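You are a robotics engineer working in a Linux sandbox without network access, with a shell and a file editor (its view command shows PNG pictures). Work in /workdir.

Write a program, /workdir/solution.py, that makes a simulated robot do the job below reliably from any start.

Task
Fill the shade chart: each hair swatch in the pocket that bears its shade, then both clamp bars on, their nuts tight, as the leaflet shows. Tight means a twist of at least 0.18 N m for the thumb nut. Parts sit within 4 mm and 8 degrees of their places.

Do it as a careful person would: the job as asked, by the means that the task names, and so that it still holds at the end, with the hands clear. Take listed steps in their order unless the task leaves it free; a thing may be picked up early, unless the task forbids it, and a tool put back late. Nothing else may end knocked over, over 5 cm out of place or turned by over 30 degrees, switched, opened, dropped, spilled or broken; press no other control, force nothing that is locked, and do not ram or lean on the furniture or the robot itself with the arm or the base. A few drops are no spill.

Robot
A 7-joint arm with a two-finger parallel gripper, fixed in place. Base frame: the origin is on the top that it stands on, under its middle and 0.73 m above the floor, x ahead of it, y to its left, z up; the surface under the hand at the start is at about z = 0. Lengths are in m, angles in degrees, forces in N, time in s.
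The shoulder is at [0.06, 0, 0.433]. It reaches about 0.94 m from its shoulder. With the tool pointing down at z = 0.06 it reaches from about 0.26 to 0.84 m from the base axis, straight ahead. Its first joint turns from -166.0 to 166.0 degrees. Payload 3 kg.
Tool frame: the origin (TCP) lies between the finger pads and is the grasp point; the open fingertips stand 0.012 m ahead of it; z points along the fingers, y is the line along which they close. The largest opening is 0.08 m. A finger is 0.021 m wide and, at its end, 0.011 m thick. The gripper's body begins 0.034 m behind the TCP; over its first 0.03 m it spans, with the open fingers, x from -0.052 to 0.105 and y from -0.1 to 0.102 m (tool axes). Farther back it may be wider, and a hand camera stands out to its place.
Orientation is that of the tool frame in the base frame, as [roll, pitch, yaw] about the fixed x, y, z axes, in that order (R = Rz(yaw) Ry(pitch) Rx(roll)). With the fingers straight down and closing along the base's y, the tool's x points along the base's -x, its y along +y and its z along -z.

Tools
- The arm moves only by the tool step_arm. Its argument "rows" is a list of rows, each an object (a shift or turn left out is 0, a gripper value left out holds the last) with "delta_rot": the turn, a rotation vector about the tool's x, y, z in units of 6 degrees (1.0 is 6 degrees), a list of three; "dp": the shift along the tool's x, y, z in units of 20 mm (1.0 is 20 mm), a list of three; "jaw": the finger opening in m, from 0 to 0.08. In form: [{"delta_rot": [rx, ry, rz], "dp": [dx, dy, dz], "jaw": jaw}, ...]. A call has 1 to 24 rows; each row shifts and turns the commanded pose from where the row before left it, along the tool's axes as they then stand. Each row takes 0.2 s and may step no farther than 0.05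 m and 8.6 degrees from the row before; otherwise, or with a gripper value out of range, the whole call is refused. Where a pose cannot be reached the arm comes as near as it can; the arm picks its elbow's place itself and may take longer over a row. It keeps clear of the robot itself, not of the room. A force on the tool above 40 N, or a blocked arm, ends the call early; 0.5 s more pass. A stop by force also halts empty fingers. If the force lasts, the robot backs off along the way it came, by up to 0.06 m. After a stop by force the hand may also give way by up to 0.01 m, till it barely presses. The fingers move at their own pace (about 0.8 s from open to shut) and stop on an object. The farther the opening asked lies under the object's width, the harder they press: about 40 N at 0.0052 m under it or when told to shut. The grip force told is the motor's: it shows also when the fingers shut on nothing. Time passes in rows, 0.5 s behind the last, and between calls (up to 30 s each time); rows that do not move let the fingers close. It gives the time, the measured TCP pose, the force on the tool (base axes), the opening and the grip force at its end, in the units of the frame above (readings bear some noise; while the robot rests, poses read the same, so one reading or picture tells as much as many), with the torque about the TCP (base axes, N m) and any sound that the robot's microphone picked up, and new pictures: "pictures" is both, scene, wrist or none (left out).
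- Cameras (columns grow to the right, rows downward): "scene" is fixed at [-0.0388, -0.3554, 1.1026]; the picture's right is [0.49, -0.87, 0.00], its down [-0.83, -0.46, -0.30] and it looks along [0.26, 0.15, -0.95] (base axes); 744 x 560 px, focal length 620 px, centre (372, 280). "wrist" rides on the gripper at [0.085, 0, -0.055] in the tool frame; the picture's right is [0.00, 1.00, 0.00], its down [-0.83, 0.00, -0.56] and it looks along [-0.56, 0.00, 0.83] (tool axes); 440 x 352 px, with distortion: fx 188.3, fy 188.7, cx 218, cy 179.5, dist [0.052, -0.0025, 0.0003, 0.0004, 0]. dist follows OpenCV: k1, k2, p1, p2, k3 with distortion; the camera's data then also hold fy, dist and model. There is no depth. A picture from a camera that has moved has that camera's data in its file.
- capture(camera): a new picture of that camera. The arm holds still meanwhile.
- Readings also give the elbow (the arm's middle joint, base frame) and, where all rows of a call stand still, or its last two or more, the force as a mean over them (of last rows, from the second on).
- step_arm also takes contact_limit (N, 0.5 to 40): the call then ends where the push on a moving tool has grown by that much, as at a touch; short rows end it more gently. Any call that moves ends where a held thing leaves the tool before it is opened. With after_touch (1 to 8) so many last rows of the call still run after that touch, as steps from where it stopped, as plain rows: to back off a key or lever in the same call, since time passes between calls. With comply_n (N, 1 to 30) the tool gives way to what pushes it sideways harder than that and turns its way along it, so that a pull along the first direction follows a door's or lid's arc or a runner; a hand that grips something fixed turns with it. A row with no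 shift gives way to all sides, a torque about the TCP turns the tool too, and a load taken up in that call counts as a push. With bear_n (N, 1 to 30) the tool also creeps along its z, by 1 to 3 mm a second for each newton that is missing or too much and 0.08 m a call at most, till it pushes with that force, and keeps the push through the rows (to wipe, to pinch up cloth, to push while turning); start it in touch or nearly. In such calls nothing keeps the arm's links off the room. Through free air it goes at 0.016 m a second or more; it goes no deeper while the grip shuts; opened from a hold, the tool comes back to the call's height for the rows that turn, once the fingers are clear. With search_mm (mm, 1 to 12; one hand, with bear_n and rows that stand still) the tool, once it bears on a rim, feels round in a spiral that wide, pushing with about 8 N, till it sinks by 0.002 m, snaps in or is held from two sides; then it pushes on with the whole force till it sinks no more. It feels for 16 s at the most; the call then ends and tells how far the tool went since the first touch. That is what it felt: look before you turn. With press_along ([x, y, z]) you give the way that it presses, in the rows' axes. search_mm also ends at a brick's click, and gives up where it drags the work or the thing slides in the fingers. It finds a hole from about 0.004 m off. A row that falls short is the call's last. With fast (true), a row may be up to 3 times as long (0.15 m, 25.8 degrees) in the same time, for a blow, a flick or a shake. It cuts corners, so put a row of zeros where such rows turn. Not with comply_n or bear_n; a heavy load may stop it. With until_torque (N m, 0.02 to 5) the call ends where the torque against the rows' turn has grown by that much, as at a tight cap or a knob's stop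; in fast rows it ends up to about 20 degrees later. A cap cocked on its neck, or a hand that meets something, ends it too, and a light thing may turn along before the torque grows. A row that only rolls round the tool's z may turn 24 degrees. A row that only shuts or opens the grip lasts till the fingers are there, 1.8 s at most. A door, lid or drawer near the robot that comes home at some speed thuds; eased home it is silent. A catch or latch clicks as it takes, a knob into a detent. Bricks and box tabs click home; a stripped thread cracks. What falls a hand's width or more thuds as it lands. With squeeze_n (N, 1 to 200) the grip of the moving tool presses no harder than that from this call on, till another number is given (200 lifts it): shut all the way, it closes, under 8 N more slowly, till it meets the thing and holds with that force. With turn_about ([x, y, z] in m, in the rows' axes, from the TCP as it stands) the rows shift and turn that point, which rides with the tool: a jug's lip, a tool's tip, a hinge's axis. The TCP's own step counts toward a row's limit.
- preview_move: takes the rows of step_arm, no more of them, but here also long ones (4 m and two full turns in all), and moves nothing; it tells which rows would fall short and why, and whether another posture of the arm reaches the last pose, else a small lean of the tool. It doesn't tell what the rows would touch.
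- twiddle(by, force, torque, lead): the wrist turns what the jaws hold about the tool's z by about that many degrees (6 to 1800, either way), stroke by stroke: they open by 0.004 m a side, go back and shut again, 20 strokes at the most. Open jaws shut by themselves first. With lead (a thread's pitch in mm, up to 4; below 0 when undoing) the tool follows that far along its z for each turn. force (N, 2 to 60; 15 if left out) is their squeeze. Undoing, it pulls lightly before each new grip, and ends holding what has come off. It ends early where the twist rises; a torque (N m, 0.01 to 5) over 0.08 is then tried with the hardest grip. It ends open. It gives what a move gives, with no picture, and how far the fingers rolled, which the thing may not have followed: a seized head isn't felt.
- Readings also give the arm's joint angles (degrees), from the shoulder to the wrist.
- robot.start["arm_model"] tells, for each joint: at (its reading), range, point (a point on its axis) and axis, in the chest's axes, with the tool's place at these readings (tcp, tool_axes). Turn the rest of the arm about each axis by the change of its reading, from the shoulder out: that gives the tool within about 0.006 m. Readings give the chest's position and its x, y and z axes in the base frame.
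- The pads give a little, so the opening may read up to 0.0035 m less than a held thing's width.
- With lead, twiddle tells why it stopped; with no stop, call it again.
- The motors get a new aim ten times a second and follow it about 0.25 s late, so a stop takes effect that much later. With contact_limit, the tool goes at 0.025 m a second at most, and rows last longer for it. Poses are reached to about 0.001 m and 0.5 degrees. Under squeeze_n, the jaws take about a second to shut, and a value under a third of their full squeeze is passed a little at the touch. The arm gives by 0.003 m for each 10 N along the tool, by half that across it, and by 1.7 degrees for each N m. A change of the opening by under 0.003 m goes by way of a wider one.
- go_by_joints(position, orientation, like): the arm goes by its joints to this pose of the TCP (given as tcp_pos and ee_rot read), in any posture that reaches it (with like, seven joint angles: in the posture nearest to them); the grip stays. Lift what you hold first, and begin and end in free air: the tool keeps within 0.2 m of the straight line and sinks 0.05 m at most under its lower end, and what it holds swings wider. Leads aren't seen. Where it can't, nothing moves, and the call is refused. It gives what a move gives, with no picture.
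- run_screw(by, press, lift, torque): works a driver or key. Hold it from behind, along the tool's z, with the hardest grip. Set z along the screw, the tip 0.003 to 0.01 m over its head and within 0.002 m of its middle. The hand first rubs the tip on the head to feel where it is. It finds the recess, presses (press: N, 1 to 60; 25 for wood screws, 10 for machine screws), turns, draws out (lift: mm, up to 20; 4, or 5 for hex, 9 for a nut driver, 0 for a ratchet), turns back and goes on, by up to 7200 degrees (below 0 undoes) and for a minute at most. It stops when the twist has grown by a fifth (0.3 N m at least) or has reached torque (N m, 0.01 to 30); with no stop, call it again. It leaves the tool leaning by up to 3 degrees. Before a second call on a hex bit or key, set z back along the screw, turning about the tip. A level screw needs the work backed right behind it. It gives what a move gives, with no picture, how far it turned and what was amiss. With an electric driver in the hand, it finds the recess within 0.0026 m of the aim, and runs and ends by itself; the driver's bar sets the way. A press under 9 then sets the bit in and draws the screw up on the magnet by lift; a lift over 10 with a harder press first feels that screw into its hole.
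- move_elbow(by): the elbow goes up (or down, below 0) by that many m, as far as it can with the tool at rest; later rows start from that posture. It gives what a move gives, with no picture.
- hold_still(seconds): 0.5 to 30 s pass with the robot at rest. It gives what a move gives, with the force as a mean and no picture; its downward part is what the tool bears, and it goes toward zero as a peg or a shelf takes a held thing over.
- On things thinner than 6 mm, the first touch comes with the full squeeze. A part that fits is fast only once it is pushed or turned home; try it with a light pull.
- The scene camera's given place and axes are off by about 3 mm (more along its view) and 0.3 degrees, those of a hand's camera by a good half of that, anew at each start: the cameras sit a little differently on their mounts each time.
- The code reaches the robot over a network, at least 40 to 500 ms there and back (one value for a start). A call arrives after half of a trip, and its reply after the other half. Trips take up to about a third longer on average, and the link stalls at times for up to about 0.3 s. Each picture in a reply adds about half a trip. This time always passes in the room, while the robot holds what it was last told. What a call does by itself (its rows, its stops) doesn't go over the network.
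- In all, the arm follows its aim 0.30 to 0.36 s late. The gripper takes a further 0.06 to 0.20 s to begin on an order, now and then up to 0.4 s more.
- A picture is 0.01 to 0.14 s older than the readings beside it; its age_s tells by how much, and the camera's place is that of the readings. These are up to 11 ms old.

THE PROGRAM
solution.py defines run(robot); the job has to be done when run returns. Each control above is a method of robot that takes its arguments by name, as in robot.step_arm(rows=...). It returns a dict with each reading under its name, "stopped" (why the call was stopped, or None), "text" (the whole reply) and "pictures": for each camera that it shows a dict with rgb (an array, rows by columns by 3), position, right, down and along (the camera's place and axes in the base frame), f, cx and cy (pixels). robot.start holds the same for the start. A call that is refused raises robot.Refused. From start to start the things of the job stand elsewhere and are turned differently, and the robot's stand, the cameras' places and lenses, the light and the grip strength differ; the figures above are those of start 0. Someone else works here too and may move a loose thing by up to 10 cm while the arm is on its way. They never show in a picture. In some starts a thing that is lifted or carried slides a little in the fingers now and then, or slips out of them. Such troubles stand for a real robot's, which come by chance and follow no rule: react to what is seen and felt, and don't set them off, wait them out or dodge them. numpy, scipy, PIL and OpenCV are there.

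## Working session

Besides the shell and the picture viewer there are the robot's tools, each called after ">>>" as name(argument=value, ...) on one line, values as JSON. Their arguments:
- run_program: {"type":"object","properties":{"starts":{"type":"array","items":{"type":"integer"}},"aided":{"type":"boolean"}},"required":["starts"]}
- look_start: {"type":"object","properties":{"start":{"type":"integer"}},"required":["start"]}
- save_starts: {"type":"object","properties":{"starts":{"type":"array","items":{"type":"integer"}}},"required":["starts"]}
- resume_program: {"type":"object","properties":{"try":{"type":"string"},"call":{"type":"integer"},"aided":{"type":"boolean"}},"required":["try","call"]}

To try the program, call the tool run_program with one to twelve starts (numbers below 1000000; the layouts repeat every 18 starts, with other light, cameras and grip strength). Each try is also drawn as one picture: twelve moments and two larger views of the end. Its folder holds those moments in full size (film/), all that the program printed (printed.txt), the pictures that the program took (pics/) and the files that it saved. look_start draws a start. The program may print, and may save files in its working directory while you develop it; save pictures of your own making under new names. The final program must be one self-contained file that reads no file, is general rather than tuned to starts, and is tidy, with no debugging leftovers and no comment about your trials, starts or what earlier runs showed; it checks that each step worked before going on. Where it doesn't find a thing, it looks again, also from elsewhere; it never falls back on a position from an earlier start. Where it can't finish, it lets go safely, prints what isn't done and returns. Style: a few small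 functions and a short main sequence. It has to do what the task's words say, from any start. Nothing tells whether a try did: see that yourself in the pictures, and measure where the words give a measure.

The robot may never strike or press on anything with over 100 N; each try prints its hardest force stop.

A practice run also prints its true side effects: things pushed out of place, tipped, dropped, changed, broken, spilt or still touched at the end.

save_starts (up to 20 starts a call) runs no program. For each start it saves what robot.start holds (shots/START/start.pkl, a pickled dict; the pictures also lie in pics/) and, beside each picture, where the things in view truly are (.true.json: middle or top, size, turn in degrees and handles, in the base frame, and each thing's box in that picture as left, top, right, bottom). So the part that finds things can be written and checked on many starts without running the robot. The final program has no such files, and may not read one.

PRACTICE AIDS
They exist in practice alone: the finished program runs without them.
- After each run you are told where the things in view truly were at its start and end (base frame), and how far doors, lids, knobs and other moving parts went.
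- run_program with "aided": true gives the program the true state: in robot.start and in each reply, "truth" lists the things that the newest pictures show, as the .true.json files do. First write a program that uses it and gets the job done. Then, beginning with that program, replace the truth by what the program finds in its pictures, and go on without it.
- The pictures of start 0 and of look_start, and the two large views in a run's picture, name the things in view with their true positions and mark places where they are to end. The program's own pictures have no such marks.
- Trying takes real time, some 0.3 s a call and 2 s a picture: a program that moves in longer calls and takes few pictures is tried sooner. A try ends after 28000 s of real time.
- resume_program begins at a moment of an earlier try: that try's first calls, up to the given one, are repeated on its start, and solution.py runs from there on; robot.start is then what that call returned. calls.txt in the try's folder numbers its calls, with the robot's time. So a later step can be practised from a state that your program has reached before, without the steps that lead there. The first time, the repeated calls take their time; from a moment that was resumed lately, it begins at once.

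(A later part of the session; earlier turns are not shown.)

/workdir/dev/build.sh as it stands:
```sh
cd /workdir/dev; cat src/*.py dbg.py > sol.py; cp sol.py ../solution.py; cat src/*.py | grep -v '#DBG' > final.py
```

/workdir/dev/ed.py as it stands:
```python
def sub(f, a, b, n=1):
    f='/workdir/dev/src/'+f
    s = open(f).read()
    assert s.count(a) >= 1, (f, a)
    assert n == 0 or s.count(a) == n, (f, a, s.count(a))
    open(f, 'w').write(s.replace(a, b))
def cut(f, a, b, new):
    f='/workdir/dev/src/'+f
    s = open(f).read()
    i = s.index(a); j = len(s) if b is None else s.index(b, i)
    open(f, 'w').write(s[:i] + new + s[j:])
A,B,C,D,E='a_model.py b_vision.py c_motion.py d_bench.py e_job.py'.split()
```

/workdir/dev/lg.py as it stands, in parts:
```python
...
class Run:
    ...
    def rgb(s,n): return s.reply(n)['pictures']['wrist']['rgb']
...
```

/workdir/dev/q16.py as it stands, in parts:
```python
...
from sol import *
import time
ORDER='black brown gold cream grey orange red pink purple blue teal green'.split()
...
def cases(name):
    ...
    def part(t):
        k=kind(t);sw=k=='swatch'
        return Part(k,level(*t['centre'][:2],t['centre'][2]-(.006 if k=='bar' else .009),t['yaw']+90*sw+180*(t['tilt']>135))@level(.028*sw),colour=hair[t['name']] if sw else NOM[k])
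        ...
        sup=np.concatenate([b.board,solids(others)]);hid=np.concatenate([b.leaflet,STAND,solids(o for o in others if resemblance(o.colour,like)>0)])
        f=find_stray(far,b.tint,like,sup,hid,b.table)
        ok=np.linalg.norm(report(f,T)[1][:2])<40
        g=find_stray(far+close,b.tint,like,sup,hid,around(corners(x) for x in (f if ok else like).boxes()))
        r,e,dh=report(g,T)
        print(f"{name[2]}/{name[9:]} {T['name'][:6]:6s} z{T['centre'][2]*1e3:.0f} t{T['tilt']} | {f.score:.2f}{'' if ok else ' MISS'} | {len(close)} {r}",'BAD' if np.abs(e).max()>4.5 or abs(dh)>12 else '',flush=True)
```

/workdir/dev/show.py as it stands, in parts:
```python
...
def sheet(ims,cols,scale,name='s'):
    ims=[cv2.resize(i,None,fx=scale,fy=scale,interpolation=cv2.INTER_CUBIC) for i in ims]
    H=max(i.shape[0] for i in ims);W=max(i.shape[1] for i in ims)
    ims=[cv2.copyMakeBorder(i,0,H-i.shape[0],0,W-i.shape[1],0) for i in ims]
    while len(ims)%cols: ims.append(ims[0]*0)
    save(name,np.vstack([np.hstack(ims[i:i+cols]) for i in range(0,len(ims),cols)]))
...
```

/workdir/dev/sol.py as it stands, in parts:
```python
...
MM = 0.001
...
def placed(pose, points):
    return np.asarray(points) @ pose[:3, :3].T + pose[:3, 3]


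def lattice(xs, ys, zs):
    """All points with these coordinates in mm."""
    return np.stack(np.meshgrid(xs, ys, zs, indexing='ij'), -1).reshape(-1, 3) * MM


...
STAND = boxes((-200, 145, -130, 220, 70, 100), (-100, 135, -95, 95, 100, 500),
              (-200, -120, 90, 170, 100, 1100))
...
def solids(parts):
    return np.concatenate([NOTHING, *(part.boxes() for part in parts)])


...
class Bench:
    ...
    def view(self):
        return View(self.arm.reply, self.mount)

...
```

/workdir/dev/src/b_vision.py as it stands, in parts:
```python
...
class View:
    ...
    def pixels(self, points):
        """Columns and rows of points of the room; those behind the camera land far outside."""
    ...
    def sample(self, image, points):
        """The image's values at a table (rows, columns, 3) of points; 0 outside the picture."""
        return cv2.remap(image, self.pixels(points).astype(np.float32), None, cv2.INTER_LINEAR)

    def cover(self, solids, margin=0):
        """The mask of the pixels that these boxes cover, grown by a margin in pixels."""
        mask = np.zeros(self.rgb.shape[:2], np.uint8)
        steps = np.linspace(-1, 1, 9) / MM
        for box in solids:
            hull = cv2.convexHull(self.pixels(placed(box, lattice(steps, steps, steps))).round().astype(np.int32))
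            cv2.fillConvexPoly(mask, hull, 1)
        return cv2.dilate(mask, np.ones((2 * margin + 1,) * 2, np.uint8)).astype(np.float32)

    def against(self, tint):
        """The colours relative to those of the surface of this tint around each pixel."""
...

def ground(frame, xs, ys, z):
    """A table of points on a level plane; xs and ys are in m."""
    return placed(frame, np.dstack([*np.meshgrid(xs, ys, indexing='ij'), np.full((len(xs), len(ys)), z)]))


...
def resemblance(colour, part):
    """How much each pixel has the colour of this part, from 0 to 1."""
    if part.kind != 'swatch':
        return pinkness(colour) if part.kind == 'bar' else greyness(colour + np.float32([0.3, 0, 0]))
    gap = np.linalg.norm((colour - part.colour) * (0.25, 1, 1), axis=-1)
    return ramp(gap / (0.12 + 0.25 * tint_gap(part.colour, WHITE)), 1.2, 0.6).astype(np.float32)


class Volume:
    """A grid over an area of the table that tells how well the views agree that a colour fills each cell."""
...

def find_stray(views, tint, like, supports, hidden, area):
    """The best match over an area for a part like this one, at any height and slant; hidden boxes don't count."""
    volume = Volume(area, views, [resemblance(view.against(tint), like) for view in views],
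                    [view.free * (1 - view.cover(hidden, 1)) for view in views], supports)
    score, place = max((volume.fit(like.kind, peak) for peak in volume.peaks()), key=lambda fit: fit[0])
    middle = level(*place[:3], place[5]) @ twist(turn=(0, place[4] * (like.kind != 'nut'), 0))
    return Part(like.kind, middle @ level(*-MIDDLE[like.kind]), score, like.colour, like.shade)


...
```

```bash
cd /workdir/dev; cat a.txt; cat b.txt; pgrep -f q16
```

```text
2/18 cream  z19 t0 | 0.58 MISS | 4 0.55 [-27  -6  16] 64 BAD
2/18 cream  z19 t0 | 0.62 | 4 0.69 [-3  0  3] -2 
2/28 cream  z19 t0 | 0.81 | 4 0.83 [ 2 -1 -3] 0 
2/28 black  z20 t169 | 0.35 MISS | 3 0.37 [ 7 12 10] 34 BAD
2/28 brown  z9 t0 | 0.51 | 4 0.60 [-1  0 -2] 8 
2/28 black  z17 t174 | 0.36 MISS | 3 0.33 [4 2 4] -3 
2/28 black  z17 t174 | 0.29 MISS | 3 0.31 [ 8 -6 18] -8 BAD
2/28 brown  z12 t18 | 0.56 | 4 0.40 [-4  1  3] 1 
2/19 gold h z19 t0 | 0.83 | 4 0.89 [-1  0 -2] 5 
2/19 grey h z19 t0 | 0.59 | 4 0.47 [ 5 -4  0] 15 BAD
2/20 black  z17 t174 | 0.61 | 0 0.68 [ 0 -1  4] 4 
2/20 brown  z9 t0 | 0.38 | 4 0.31 [ 3 -1 -1] 11 
2/20 brown  z9 t0 | 0.33 MISS | 4 0.68 [1 0 0] 5 
2/21 gold h z26 t90 | 0.56 | 4 0.68 [-3 -2  2] -89 BAD
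2/21 grey h z19 t0 | 0.70 | 4 0.77 [-1 -1 -2] 2 
2/21 purple z24 t161 | 0.79 | 4 0.91 [2 0 5] -2 BAD
2/21 cream  z19 t0 | 0.81 | 4 0.85 [ 0  0 -2] 4 
2/21 gold h z13 t90 | 0.57 | 4 0.89 [-4 -1 -1] -86 BAD
2/21 gold h z9 t0 | 0.68 | 4 0.90 [-1  1 -2] 6 
2/22 gold h z10 t158 | 0.76 | 1 0.80 [3 0 5] 4 BAD
2/22 red ha z18 t169 | 0.80 | 4 0.87 [ 2 -1  4] 3 
2/22 green  z17 t11 | 0.56 | 4 0.57 [-4  0 -4] 1 
2/22 clamp  z31 t8 | 0.79 | 4 0.89 [-1  0  4] -0 
2/22 clamp  z18 t0 | 0.52 | 4 0.81 [3 0 3] -0 
2/22 thumb  z24 t136 | 0.68 MISS | 4 0.68 [ 0  8 -5] 0 BAD
2/23 orange z23 t12 | 0.51 | 1 0.57 [-4  5  6] 8 BAD
2/24 orange z17 t174 | 0.69 | 1 0.74 [ 1 -1  3] 2 
2/24 grey h z23 t90 | 0.67 | 4 0.72 [ 0  0 -1] 85 BAD
2/34 cream  z31 t0 | 0.68 | 4 0.78 [ 0  0 -2] 2 
2/34 black  z7 t174 | 0.59 | 0 0.63 [3 0 8] -3 BAD
2/7 brown  z23 t6 | 0.42 | 0 0.46 [2 1 1] -14 BAD
1/19 red ha z13 t164 | 0.56 | 0 0.61 [1 0 5] -3 BAD
1/19 purple z35 t6 | 0.84 | 3 0.84 [-1 -1 -4] 2 
1/19 blue h z14 t161 | 0.72 | 3 0.85 [2 0 6] -4 BAD
1/19 thumb  z19 t0 | 0.78 | 3 0.79 [-1 -2  2] 0 
1/19 thumb  z13 t89 | 0.56 MISS | 1 0.48 [0 0 3] 0 
1/19 clamp  z28 t65 | 0.78 | 3 0.84 [ 4 -1 -3] -1 
1/20 purple z27 t46 | 0.77 | 3 0.84 [-2  0  0] -4 
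1/20 green  z9 t164 | 0.74 | 3 0.79 [2 4 3] -6 
1/20 thumb  z13 t151 | 0.81 | 3 0.65 [ 1 -5 -2] 0 BAD
1/20 clamp  z30 t138 | 0.78 | 3 0.81 [-9  1 -3] -0 BAD
1/21 red ha z35 t7 | 0.68 | 3 0.76 [ 1  0 -2] -3 
1/21 blue h z16 t12 | 0.69 | 0 0.72 [ 0  0 -3] -2 
1/21 teal h z31 t0 | 0.65 | 3 0.71 [-1  1  0] 1 
1/21 thumb  z19 t0 | 0.83 | 3 0.90 [ 2 -2  2] 0 
1/21 thumb  z25 t58 | 0.80 | 3 0.85 [ 4 -2 -3] 0 
1/21 clamp  z6 t180 | 0.80 | 3 0.89 [2 0 3] 0 
1/22 red ha z13 t180 | 0.63 | 3 0.81 [0 0 4] -1 
1/22 pink h z29 t29 | 0.85 | 3 0.90 [-3 -1 -2] 8 
1/22 purple z31 t0 | 0.47 MISS | 3 0.36 [18 -2 20] 19 BAD
1/22 blue h z13 t174 | 0.63 | 1 0.75 [0 1 4] -2 
1/22 thumb  z19 t0 | 0.78 | 3 0.87 [1 0 0] 0 
1/22 thumb  z19 t180 | 0.62 | 3 0.70 [0 4 0] 0 
1/22 clamp  z41 t91 | 0.72 | 3 0.80 [-3  0  2] -1 
1/23 red ha z23 t6 | 0.62 | 1 0.67 [-2 -1 -3] -0 
1/23 purple z19 t0 | 0.68 | 3 0.75 [-1  0 -3] 1 
1/23 blue h z17 t14 | 0.58 | 3 0.69 [ 0  2 -4] 2 
1/23 thumb  z31 t0 | 0.57 MISS | 3 0.49 [-24  40  11] 0 BAD
1/23 thumb  z31 t0 | 0.56 | 3 0.68 [-1  2 12] 0 BAD
1/23 clamp  z35 t100 | 0.80 | 3 0.91 [ 1 -1  1] -0 
1/24 red ha z25 t90 | 0.67 | 3 0.68 [ 5 -2 -1] -85 BAD
1/24 thumb  z19 t0 | 0.82 | 1 0.86 [-2  1  5] 0 BAD
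1/24 thumb  z31 t0 | 0.78 | 3 0.80 [3 0 5] 0 BAD
1/24 clamp  z31 t166 | 0.77 | 3 0.80 [1 0 4] -0 
1/34 blue h z28 t7 | 0.74 | 3 0.70 [-1  0  1] 4 
1/34 teal h z17 t174 | 0.76 | 1 0.81 [ 0 -1  3] 1 
1/34 thumb  z13 t89 | 0.61 MISS | 0 0.33 [3 1 3] 0 
1/34 thumb  z19 t0 | 0.77 | 3 0.84 [0 3 3] 0 
1/34 clamp  z24 t75 | 0.82 | 3 0.87 [-5  0 -3] -0 BAD
1/7 purple z19 t0 | 0.39 | 3 0.26 [-3  4 -2] -9 
1/7 blue h z7 t174 | 0.55 | 0 0.58 [16 -8  3] -10 BAD
1/7 green  z37 t10 | 0.61 | 3 0.56 [ 0  0 -2] -6 
1/7 clamp  z31 t43 | 0.74 | 3 0.78 [-6  1 -4] 0 BAD
1/7 thumb  z19 t0 | 0.67 | 3 0.67 [-4 -3  0] 0 
1/7 thumb  z9 t180 | 0.49 MISS | 0 0.32 [0 0 0] 0 
1/7 clamp  z34 t98 | 0.78 | 3 0.88 [2 0 0] 1 
```

```bash
cd /workdir/dev; cat > q17.py <<'EOF'
from q16 import *
ims=[]
for name,idx in (('022_start28',(1,3)),('022_start18',(0,)),('022_start19',(1,)),('022_start7',(0,))):
    for k,(b,T,like,others,far,close) in enumerate(cases(name)):
        if k not in idx: continue
        hid=np.concatenate([b.leaflet,STAND,solids(o for o in others if resemblance(o.colour,like)>0)])
        print(name,T['name'],like.colour,[o.colour for o in others if resemblance(o.colour,like)>0])
        V=sorted(far+close,key=lambda v:np.linalg.norm(v.eye-T['centre'])/(v.sample(v.free,np.array([[T['centre']]]))[0,0]+1e-3))[:3]
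        for v in V:
            r=resemblance(v.against(b.tint),like);m=v.free*(1-v.cover(hid,1))
            u=v.pixels(np.array(T['centre'])).astype(int);h=65
            cr=lambda im:cv2.copyMakeBorder(im,h,h,h,h,0)[u[1]:u[1]+2*h,u[0]:u[0]+2*h]
            ims+=[cr(v.rgb.astype(np.uint8)),cr((np.dstack([r,r*m,r*m+.3*(1-m)])*255).astype(np.uint8))]
sheet(ims,6,1.7,'s1')
EOF
python q17.py
```

```text
022_start28 black hair swatch [-0.8  -0.11 -0.09] [array([-0.25, -0.14, -0.13], dtype=float32), array([-0.8 , -0.15, -0.08], dtype=float32), array([-0.8 , -0.15, -0.08], dtype=float32)]
022_start28 black hair swatch [-0.8  -0.11 -0.09] [array([-0.25, -0.14, -0.13], dtype=float32), array([-0.8 , -0.15, -0.08], dtype=float32), array([-0.8 , -0.15, -0.08], dtype=float32)]
022_start18 cream hair swatch [ 0.09 -0.2   0.11] []
022_start19 grey hair swatch [-0.18 -0.12 -0.13] []
022_start7 brown hair swatch [-0.68 -0.24 -0.  ] [array([-0.83, -0.13, -0.09], dtype=float32), array([-0.8 , -0.15, -0.08], dtype=float32), array([-0.8 , -0.15, -0.08], dtype=float32)]
```

View /workdir/dev/s1.png

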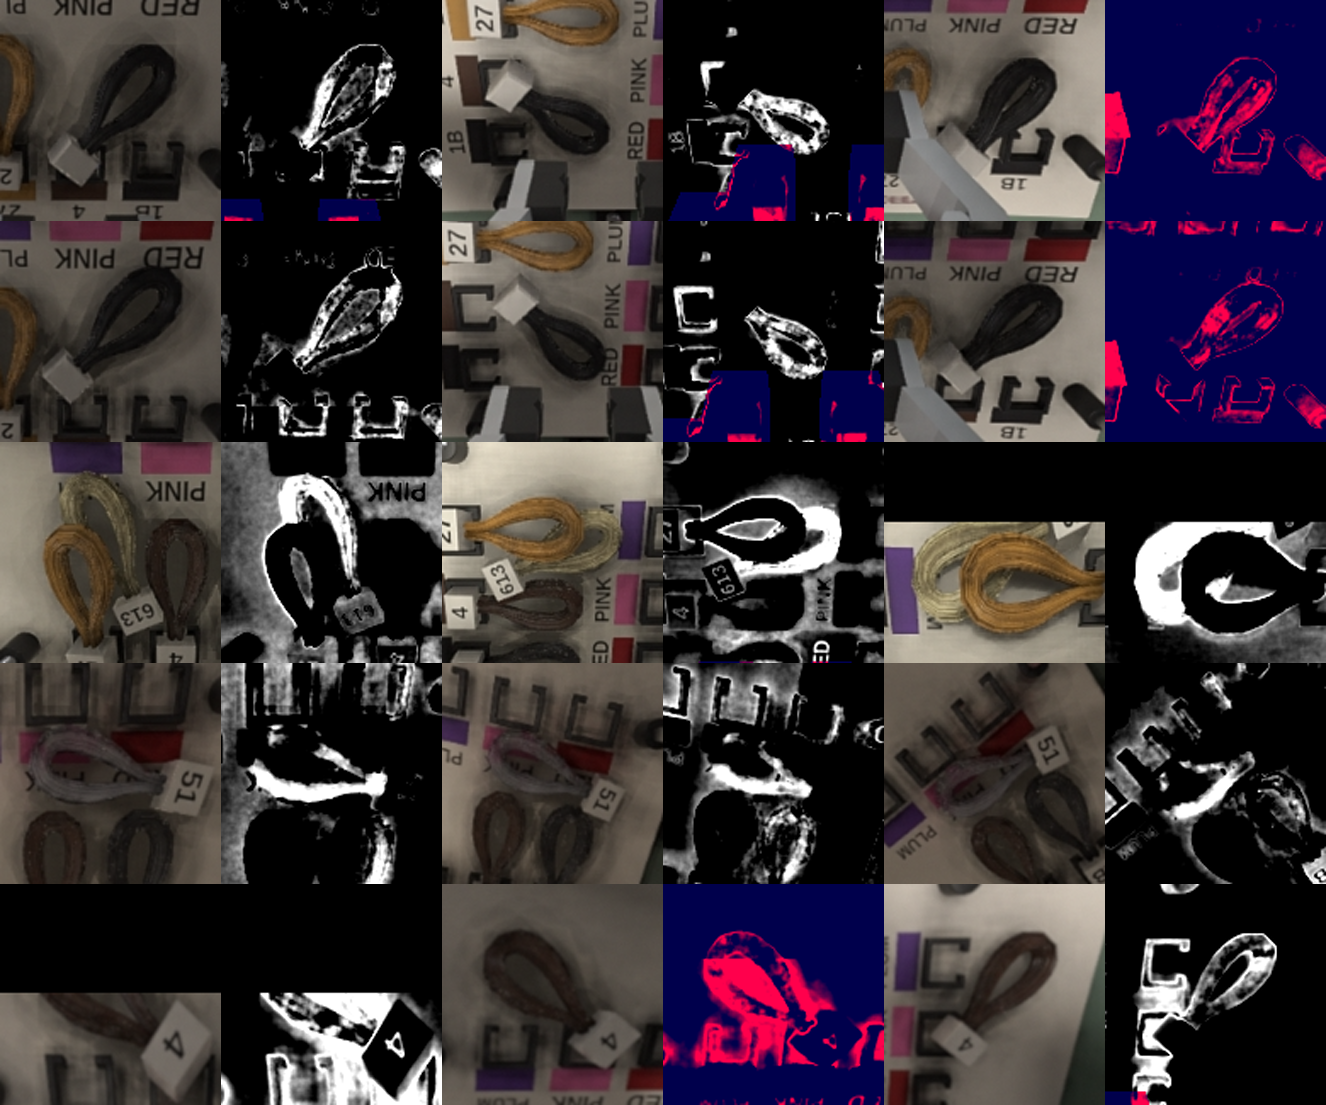

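```bash
cd /workdir/dev; awk -F'[][ ]+' '$2>=126 && $2<=160' ../runs/022_start18/log.txt | cut -c1-170 | uniq -f2 -c | head -14; python - <<'EOF'
from ed import *
cut(B,"        steps = np.linspace(-1, 1, 9) / MM","        return cv2.dilate(mask",'''        cube = lattice(*[np.linspace(-1, 1, 11) / MM] * 3)
        for box in solids:
            pixels = self.pixels(placed(box, cube))
            pixels = pixels[np.linalg.norm(pixels - (self.lens['cx'], self.lens['cy']), axis=1) < 2.5 * self.lens['f']]
            if len(pixels):
                cv2.fillConvexPoly(mask, cv2.convexHull(pixels.round().astype(np.int32)), 1)
''')
sub(B,'''def ground(frame''','''def evenly_lit(view, tint, board):
    """The view's colours against the table, without the broad shadows on the white board."""
    colour, size = view.against(tint), int(8 / view.eye[2])
    white = cv2.blur(cv2.morphologyEx(colour[..., 0], cv2.MORPH_CLOSE, np.ones((size, size))), (size // 2,) * 2)
    colour[..., 0] -= view.cover(board, 2) * (white - 0.65)
    return colour


def ground(frame''')
sub(B,'''    gap = np.linalg.norm((colour - part.colour) * (0.25, 1, 1), axis=-1)
''','''    gap = colour - part.colour
    if part.colour[0] < -0.5:
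        gap[..., 0] = np.maximum(gap[..., 0], 0)
    gap = np.linalg.norm(gap * (0.25, 1, 1), axis=-1)
''')
sub(B,'''def find_stray(views, tint, like, supports, hidden, area):''','''def find_stray(views, images, like, supports, hidden, area):''')
sub(B,'''    volume = Volume(area, views, [resemblance(view.against(tint), like) for view in views],
                    [view.free * (1 - view.cover(hidden, 1)) for view in views], supports)''','''    volume = Volume(area, views, images, [view.free * (1 - view.cover(hidden, 1)) for view in views], supports)''')
s=open('q16.py').read()
s=s.replace("find_stray(far,b.tint,","find_stray(far,im(far),").replace("find_stray(far+close,b.tint,","find_stray(far+close,im(far+close),").replace("        f=find_stray","        if os.environ.get('DULL') and T['name'].split()[0] not in 'black brown cream grey thumb': continue\n        im=lambda V:[resemblance(evenly_lit(v,b.tint,b.board[:1]),like) for v in V]\n        f=find_stray").replace("import time","import time,os")
s=s.replace("np.abs(e).max()>4.5 or abs(dh)>12","np.abs(e[:2]).max()>4.5 or abs(e[2]-(3 if T['tilt']>135 else -1))>4.5 or 12<abs(dh)<(80 if T['tilt']==90 else 99)")
open('q16.py','w').write(s)
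s=open('q17.py').read()
s=s.replace("resemblance(v.against(b.tint),like)","resemblance(evenly_lit(v,b.tint,b.board[:1]),like)")
open('q17.py','w').write(s)
EOF
sh build.sh; export DULL=1; (timeout 570 python q16.py 022_start{18,28,19,20,21,22,23,24,34,7} > a.txt 2>&1 &); python q17.py >/dev/null; timeout 500 python q16.py 021_start{19,20,21,22,23,24,34,7} > b.txt 2>&1; sleep 20; cat a.txt b.txt
```

```text
      1 [ 126  253.3] go 0 8 2 [80.    0.42  0.31  0.   25.  ]
      1 [ 128  256.4] PREVIEW would fall short: row 10, 11 (row 10: the arm would meet the robot's body; short by 0.015 m and 2.0 degrees; no clear posture reaches the last pose 
      1 [ 129  256.4] PREVIEW would fall short: row 13 (row 13: the arm would meet the robot's body; short by 0.014 m and 2.0 degrees; no clear posture reaches the last pose from
      1 [ 130  256.4] PREVIEW would fall short: row 11, 12, 13 (row 11: the arm would meet the robot's body; short by 0.009 m and 2.0 degrees; no clear posture reaches the last p
      1 [ 131  256.4] PREVIEW would fall short: row 15, 16, 18 (row 15: the arm would meet the robot's body; short by 0.017 m and 2.0 degrees; no clear posture reaches the last p
      1 [ 132  256.4] PREVIEW would fall short: row 14, 15, 16, 18 (row 14: the arm would meet the robot's body; short by 0.018 m and 2.0 degrees; no clear posture reaches the la
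      1 [ 133  256.4] PREVIEW would fall short: row 13 (row 13: the arm would meet the robot's body; short by 0.017 m and 2.0 degrees; no clear posture reaches the last pose from
      1 [ 134  256.4] PREVIEW would fall short: row 12, 13, 14 (row 12: the arm would meet the robot's body; short by 0.008 m and 1.0 degrees; no clear posture reaches the last p
      1 [ 135  256.4] PREVIEW would fall short: row 10, 11 (row 10: the arm would meet the robot's body; short by 0.015 m and 2.0 degrees; no clear posture reaches the last pose 
      1 [ 135  256.4] UNWIND [ 35.9   2.8  44.1 132.   -1.8  71.1   1.5] [np.float64(79.8210405124736), -8, 0, 152, 0, 36, 0]
      1 [ 137  267.1] PREVIEW would fall short: row 7, 8, 9, 10, 11 (row 7: the arm would meet the robot's body; short by 0.018 m and 3.0 degrees; no clear posture reaches the la
      1 [ 138  267.1] PREVIEW would fall short: row 11, 12, 13 (row 11: the arm would meet the robot's body; short by 0.034 m and 5.0 degrees; no clear posture reaches the last p
      1 [ 139  267.1] PREVIEW would fall short: row 10, 11, 12 (row 10: the arm would meet the robot's body; short by 0.03 m and 6.0 degrees; no clear posture reaches the last po
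      1 [ 140  267.1] PREVIEW would fall short: row 12, 13, 14, 15, 16 (row 12: the arm would meet the robot's body; short by 0.018 m and 2.0 degrees; no clear posture reaches th
2/18 cream  z19 t0 | 0.60 | 4 0.67 [-10   9   0] -13 BAD
2/18 cream  z19 t0 | 0.70 | 4 0.75 [-15   2   0] -2 BAD
2/28 cream  z19 t0 | 0.78 | 4 0.78 [-3  1 -3] -3 
2/28 black  z20 t169 | 0.47 | 3 0.46 [-6 -1  9] -25 BAD
2/28 brown  z9 t0 | 0.57 | 4 0.64 [-2  0 -2] 8 
2/28 black  z17 t174 | 0.54 | 3 0.59 [2 0 3] 3 
2/28 black  z17 t174 | 0.24 MISS | 3 0.24 [-1 -1  2] -7 
2/28 brown  z12 t18 | 0.55 | 4 0.42 [-3  1  5] 2 BAD
2/19 grey h z19 t0 | 0.43 MISS | 4 0.23 [ 16 -17   6] -72 BAD
2/20 black  z17 t174 | 0.51 | 0 0.55 [ 2  0 -1] 6 
2/20 brown  z9 t0 | 0.49 | 4 0.34 [ 2 -1  0] 11 
2/20 brown  z9 t0 | 0.47 | 4 0.75 [ 0 -1  1] 6 
2/21 grey h z19 t0 | 0.55 | 4 0.59 [0 3 2] -2 
2/21 cream  z19 t0 | 0.74 | 4 0.79 [-1 -3 -2] 2 
2/22 thumb  z24 t136 | 0.46 MISS | 4 0.44 [ 0  7 -2] 0 BAD
2/24 grey h z23 t90 | 0.69 | 4 0.66 [-5  0 -1] -90 BAD
2/34 cream  z31 t0 | 0.71 | 4 0.77 [-2  1  0] -2 
2/34 black  z7 t174 | 0.63 | 0 0.68 [1 0 6] -3 
2/7 brown  z23 t6 | 0.33 MISS | 0 0.27 [59  7  0] 45 BAD
1/19 thumb  z19 t0 | 0.50 | 3 0.56 [ 5 -3  0] 0 BAD
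1/19 thumb  z13 t89 | 0.46 | 1 0.60 [0 0 5] 0 BAD
1/20 thumb  z13 t151 | 0.79 | 3 0.61 [ 2 -5 -1] 0 BAD
1/21 thumb  z19 t0 | 0.69 | 3 0.81 [3 1 2] 0 
1/21 thumb  z25 t58 | 0.43 | 3 0.58 [-5  3 15] 0 BAD
1/22 thumb  z19 t0 | 0.78 | 3 0.87 [-2 -2  4] 0 BAD
1/22 thumb  z19 t180 | 0.51 | 3 0.59 [-2  4  3] 0 
1/23 thumb  z31 t0 | 0.38 MISS | 3 0.31 [-2  3  6] 0 BAD
1/23 thumb  z31 t0 | 0.52 | 3 0.67 [ 3 -3  7] 0 BAD
1/24 thumb  z19 t0 | 0.63 | 1 0.68 [3 1 4] 0 BAD
1/24 thumb  z31 t0 | 0.79 | 3 0.86 [0 2 5] 0 BAD
1/34 thumb  z13 t89 | 0.41 MISS | 0 0.34 [4 1 2] 0 
1/34 thumb  z19 t0 | 0.66 | 3 0.74 [3 0 1] 0 
1/7 thumb  z19 t0 | 0.61 | 3 0.49 [ 4 49 -1] 0 BAD
1/7 thumb  z9 t180 | 0.40 MISS | 0 0.32 [0 0 0] 0 
```

View /workdir/dev/s1.png

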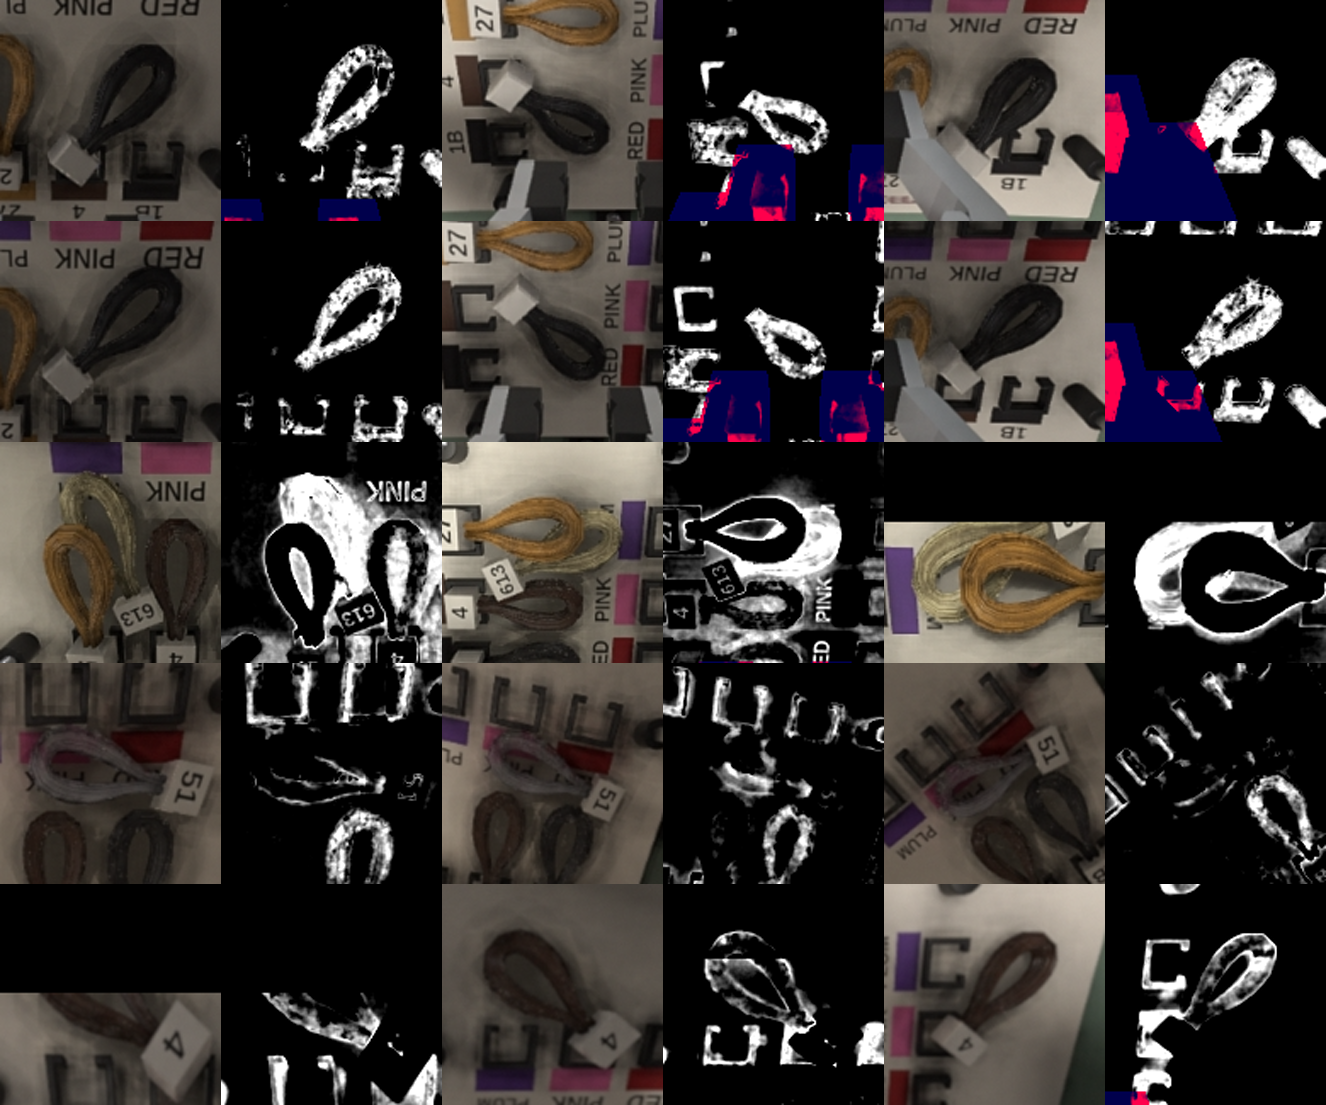

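```bash
cd /workdir/dev; wc -l src/*.py; cat build.sh; cat ed.py; cat src/a_model.py
```

```text
  178 src/a_model.py
  513 src/b_vision.py
  190 src/c_motion.py
  232 src/d_bench.py
  438 src/e_job.py
 1551 total
cd /workdir/dev; cat src/*.py dbg.py > sol.py; cp sol.py ../solution.py; cat src/*.py | grep -v '#DBG' > final.py
def sub(f, a, b, n=1):
    f='/workdir/dev/src/'+f
    s = open(f).read()
    assert s.count(a) >= 1, (f, a)
    assert n == 0 or s.count(a) == n, (f, a, s.count(a))
    open(f, 'w').write(s.replace(a, b))
def cut(f, a, b, new):
    f='/workdir/dev/src/'+f
    s = open(f).read()
    i = s.index(a); j = len(s) if b is None else s.index(b, i)
    open(f, 'w').write(s[:i] + new + s[j:])
A,B,C,D,E='a_model.py b_vision.py c_motion.py d_bench.py e_job.py'.split()
"""Fills the hair shade chart: twelve swatches, two clamp bars, two thumb nuts.

Poses are 4 x 4 matrices in the base frame, lengths are in m and angles in degrees. A part's own
frame stands on its underside: in the middle of a swatch's tag with the loop along -x, in the
middle of a bar with x along it, on the axis of a nut. The chart's frame stands on the table
between its two rows, with x away from the robot.
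"""
import itertools
from contextlib import suppress
from dataclasses import dataclass
from functools import partial

import cv2
import numpy as np
from scipy.ndimage import gaussian_filter, gaussian_filter1d, map_coordinates, maximum_filter
from scipy.optimize import least_squares, linear_sum_assignment
from scipy.spatial import Delaunay
from scipy.spatial.transform import Rotation

MM = 0.001


# ---------------------------------------------------------------- poses and boxes

def level(x=0., y=0., z=0., heading=0.):
    """The pose of something that lies level."""
    pose = np.eye(4)
    pose[:3, :3] = Rotation.from_euler('z', heading, degrees=True).as_matrix()
    pose[:3, 3] = x, y, z
    return pose


def twist(shift=(0, 0, 0), turn=(0, 0, 0)):
    """The pose made by a shift and a rotation vector."""
    pose = level(*shift)
    pose[:3, :3] = Rotation.from_rotvec(turn, degrees=True).as_matrix()
    return pose


def hand_pose(x, y, z, heading, lean=0.):
    """Fingers down, the camera looking along the heading, the wrist leaning that way too."""
    return level(x, y, z, heading) @ twist(turn=(0, 180 + lean, 0))


def raised(pose, height):
    return level(z=height) @ pose


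def heading_of(pose):
    """The heading of a level pose or of a hand pose."""
    return np.degrees(np.arctan2(-pose[0, 1], pose[1, 1]))


def turn_of(pose):
    return Rotation.from_matrix(pose[:3, :3]).as_rotvec(degrees=True)


def between(first, second):
    """The second pose in the frame of the first."""
    return np.linalg.inv(first) @ second


def apart(first, second):
    return np.linalg.norm(first[:2, 3] - second[:2, 3])


def wrapped(angle):
    return (angle + 180) % 360 - 180


def placed(pose, points):
    return np.asarray(points) @ pose[:3, :3].T + pose[:3, 3]


def lattice(xs, ys, zs):
    """All points with these coordinates in mm."""
    return np.stack(np.meshgrid(xs, ys, zs, indexing='ij'), -1).reshape(-1, 3) * MM


def boxes(*spans):
    """Boxes from (x0, x1, y0, y1, z0, z1) in mm, each as the map of the unit cube onto it."""
    ends = np.reshape(spans, (-1, 3, 2)) * MM
    return np.array([level(*e.mean(1)) @ np.diag([*np.ptp(e, axis=1) / 2, 1]) for e in ends])


def corners(box):
    return placed(box, list(itertools.product((-1, 1), repeat=3)))


def clearance(first, second):
    """The least gap between two sets of boxes, by separating axes; below 0 they overlap."""
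    first, second = first.reshape(-1, 4, 4), second.reshape(-1, 4, 4)
    radius = [np.linalg.norm(b[:, :3, :3], axis=(1, 2)) for b in (first, second)]
    offset = first[:, None, :3, 3] - second[None, :, :3, 3]
    i, j = np.nonzero(np.linalg.norm(offset, axis=2) < radius[0][:, None] + radius[1] + 0.05)
    if not len(i):
        return 0.05
    a, b = first[i, :3, :3].swapaxes(1, 2), second[j, :3, :3].swapaxes(1, 2)
    axes = np.concatenate([a, b, np.cross(a[:, :, None], b[:, None]).reshape(-1, 9, 3)], 1)
    axes /= np.linalg.norm(axes, axis=2, keepdims=True) + 1e-15
    reach = np.abs(axes @ np.concatenate([a, b], 1).swapaxes(1, 2)).sum(2)
    gaps = np.abs(axes @ offset[i, j, :, None])[..., 0] - reach
    return np.where(reach > 1e-4, gaps, -1).max(1).min()


# ---------------------------------------------------------------- the things of the job

ROWS = (52.5, -52.5)
POCKETS = [(x, y) for x in ROWS for y in (114, 76, 38, -38, -76, -114)]
PINS = (143.5, -143.5)
BOARD = (-128.6, 109.8, -164, 164, 0, 10)
CHART = boxes(BOARD, (-21, 1, -185, 185, 0, 5),
              *[(x - 10, x + 10, -127, 127, 10, 16) for x in ROWS],
              *[(x - 6.5, x + 6.5, y - 6.5, y + 6.5, 10, 29) for x in ROWS for y in (0, *PINS)],
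              *[(x - 3, x + 3, y - 3, y + 3, 29, 43 if y else 53) for x in ROWS for y in (0, *PINS)])
LEAFLET = np.concatenate([twist(turn=(0, lean, 0)) @ boxes((-3, 3, -212, 212, 0, length))
                          for lean, length in ((20, 283), (30, 310), (90, 195))])
SHAPES = {'swatch': boxes((-7, 7, -9, 9, 0, 18), (-25, -7, -7, 7, 0, 13), (-63, -25, -13, 13, 0, 14)),
          'bar': boxes((-153, 153, -8, 8, 0, 12)),
          'nut': boxes((-13, 13, -13, 13, 0, 18))}

TABLE = boxes((-900, 900, -900, 900, -50, 0))
CLUTTER = boxes((-900, 900, -900, 900, -50, 22))
NOTHING = np.zeros((0, 4, 4))

SHOULDER = np.array([0.06, 0., 0.433])
MID_ROLL, ROLL_RANGE = 45, 153
STAND = boxes((-200, 145, -130, 220, 70, 100), (-100, 135, -95, 95, 100, 500),
              (-200, -120, 90, 170, 100, 1100))
HAND = np.concatenate([boxes((-24, 24, -102, 102, -60, -35), (-34, 34, -102, 102, -160, -60),
                             (-55, 55, -55, 55, -300, -105), (30, 85, -7, 7, -105, -62)),
                       twist((0.085, 0, -0.055), (0, -34, 0)) @ boxes((-13, 13, -13, 13, -25, 1))])


def forearm(pose):
    """The box round the forearm, which bulges to the left, when the hand is at this pose and the elbow is up."""
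    back = placed(pose, (0, 0, -0.207))
    x, y, z = back - SHOULDER
    slope = np.arccos(min((np.linalg.norm([x, y, z]) - 0.04) / 0.72, 1)) - np.arctan2(z, np.hypot(x, y))
    frame = level(*back, np.degrees(np.arctan2(y, x))) @ twist(turn=(0, np.degrees(slope), 0))
    side = np.cross(frame[:3, 0], pose[:3, 2])
    toward = np.cross(side, pose[:3, 2]) / (np.linalg.norm(side) + 1e-9)
    return level(*0.088 * toward) @ frame @ boxes((-260, 55, -75, 150, -60, 60))


def fingers(opening):
    inner = opening / MM / 2
    return boxes(*[(-10.5, 10.5, *sorted((side * inner, side * (inner + thick))), *reach)
                   for side in (-1, 1) for thick, reach in ((13, (-4, 12)), (25, (-34, -4)))])


@dataclass(eq=False)
class Part:
    """Colour is taken against the table and shade against white. Face is the picture of the part's top,
    quarters are the quarter turns that would set it upright."""
    kind: str
    pose: np.ndarray
    score: float = 0.
    colour: np.ndarray = None
    shade: np.ndarray = None
    face: np.ndarray = None
    quarters: int = 0

    def boxes(self):
        return self.pose @ SHAPES[self.kind]


@dataclass(eq=False)
class Seat(Part):
    """The place on the chart for a part of this kind and shade."""
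    name: str = ''
    setbacks: int = 0


def solids(parts):
    return np.concatenate([NOTHING, *(part.boxes() for part in parts)])
```

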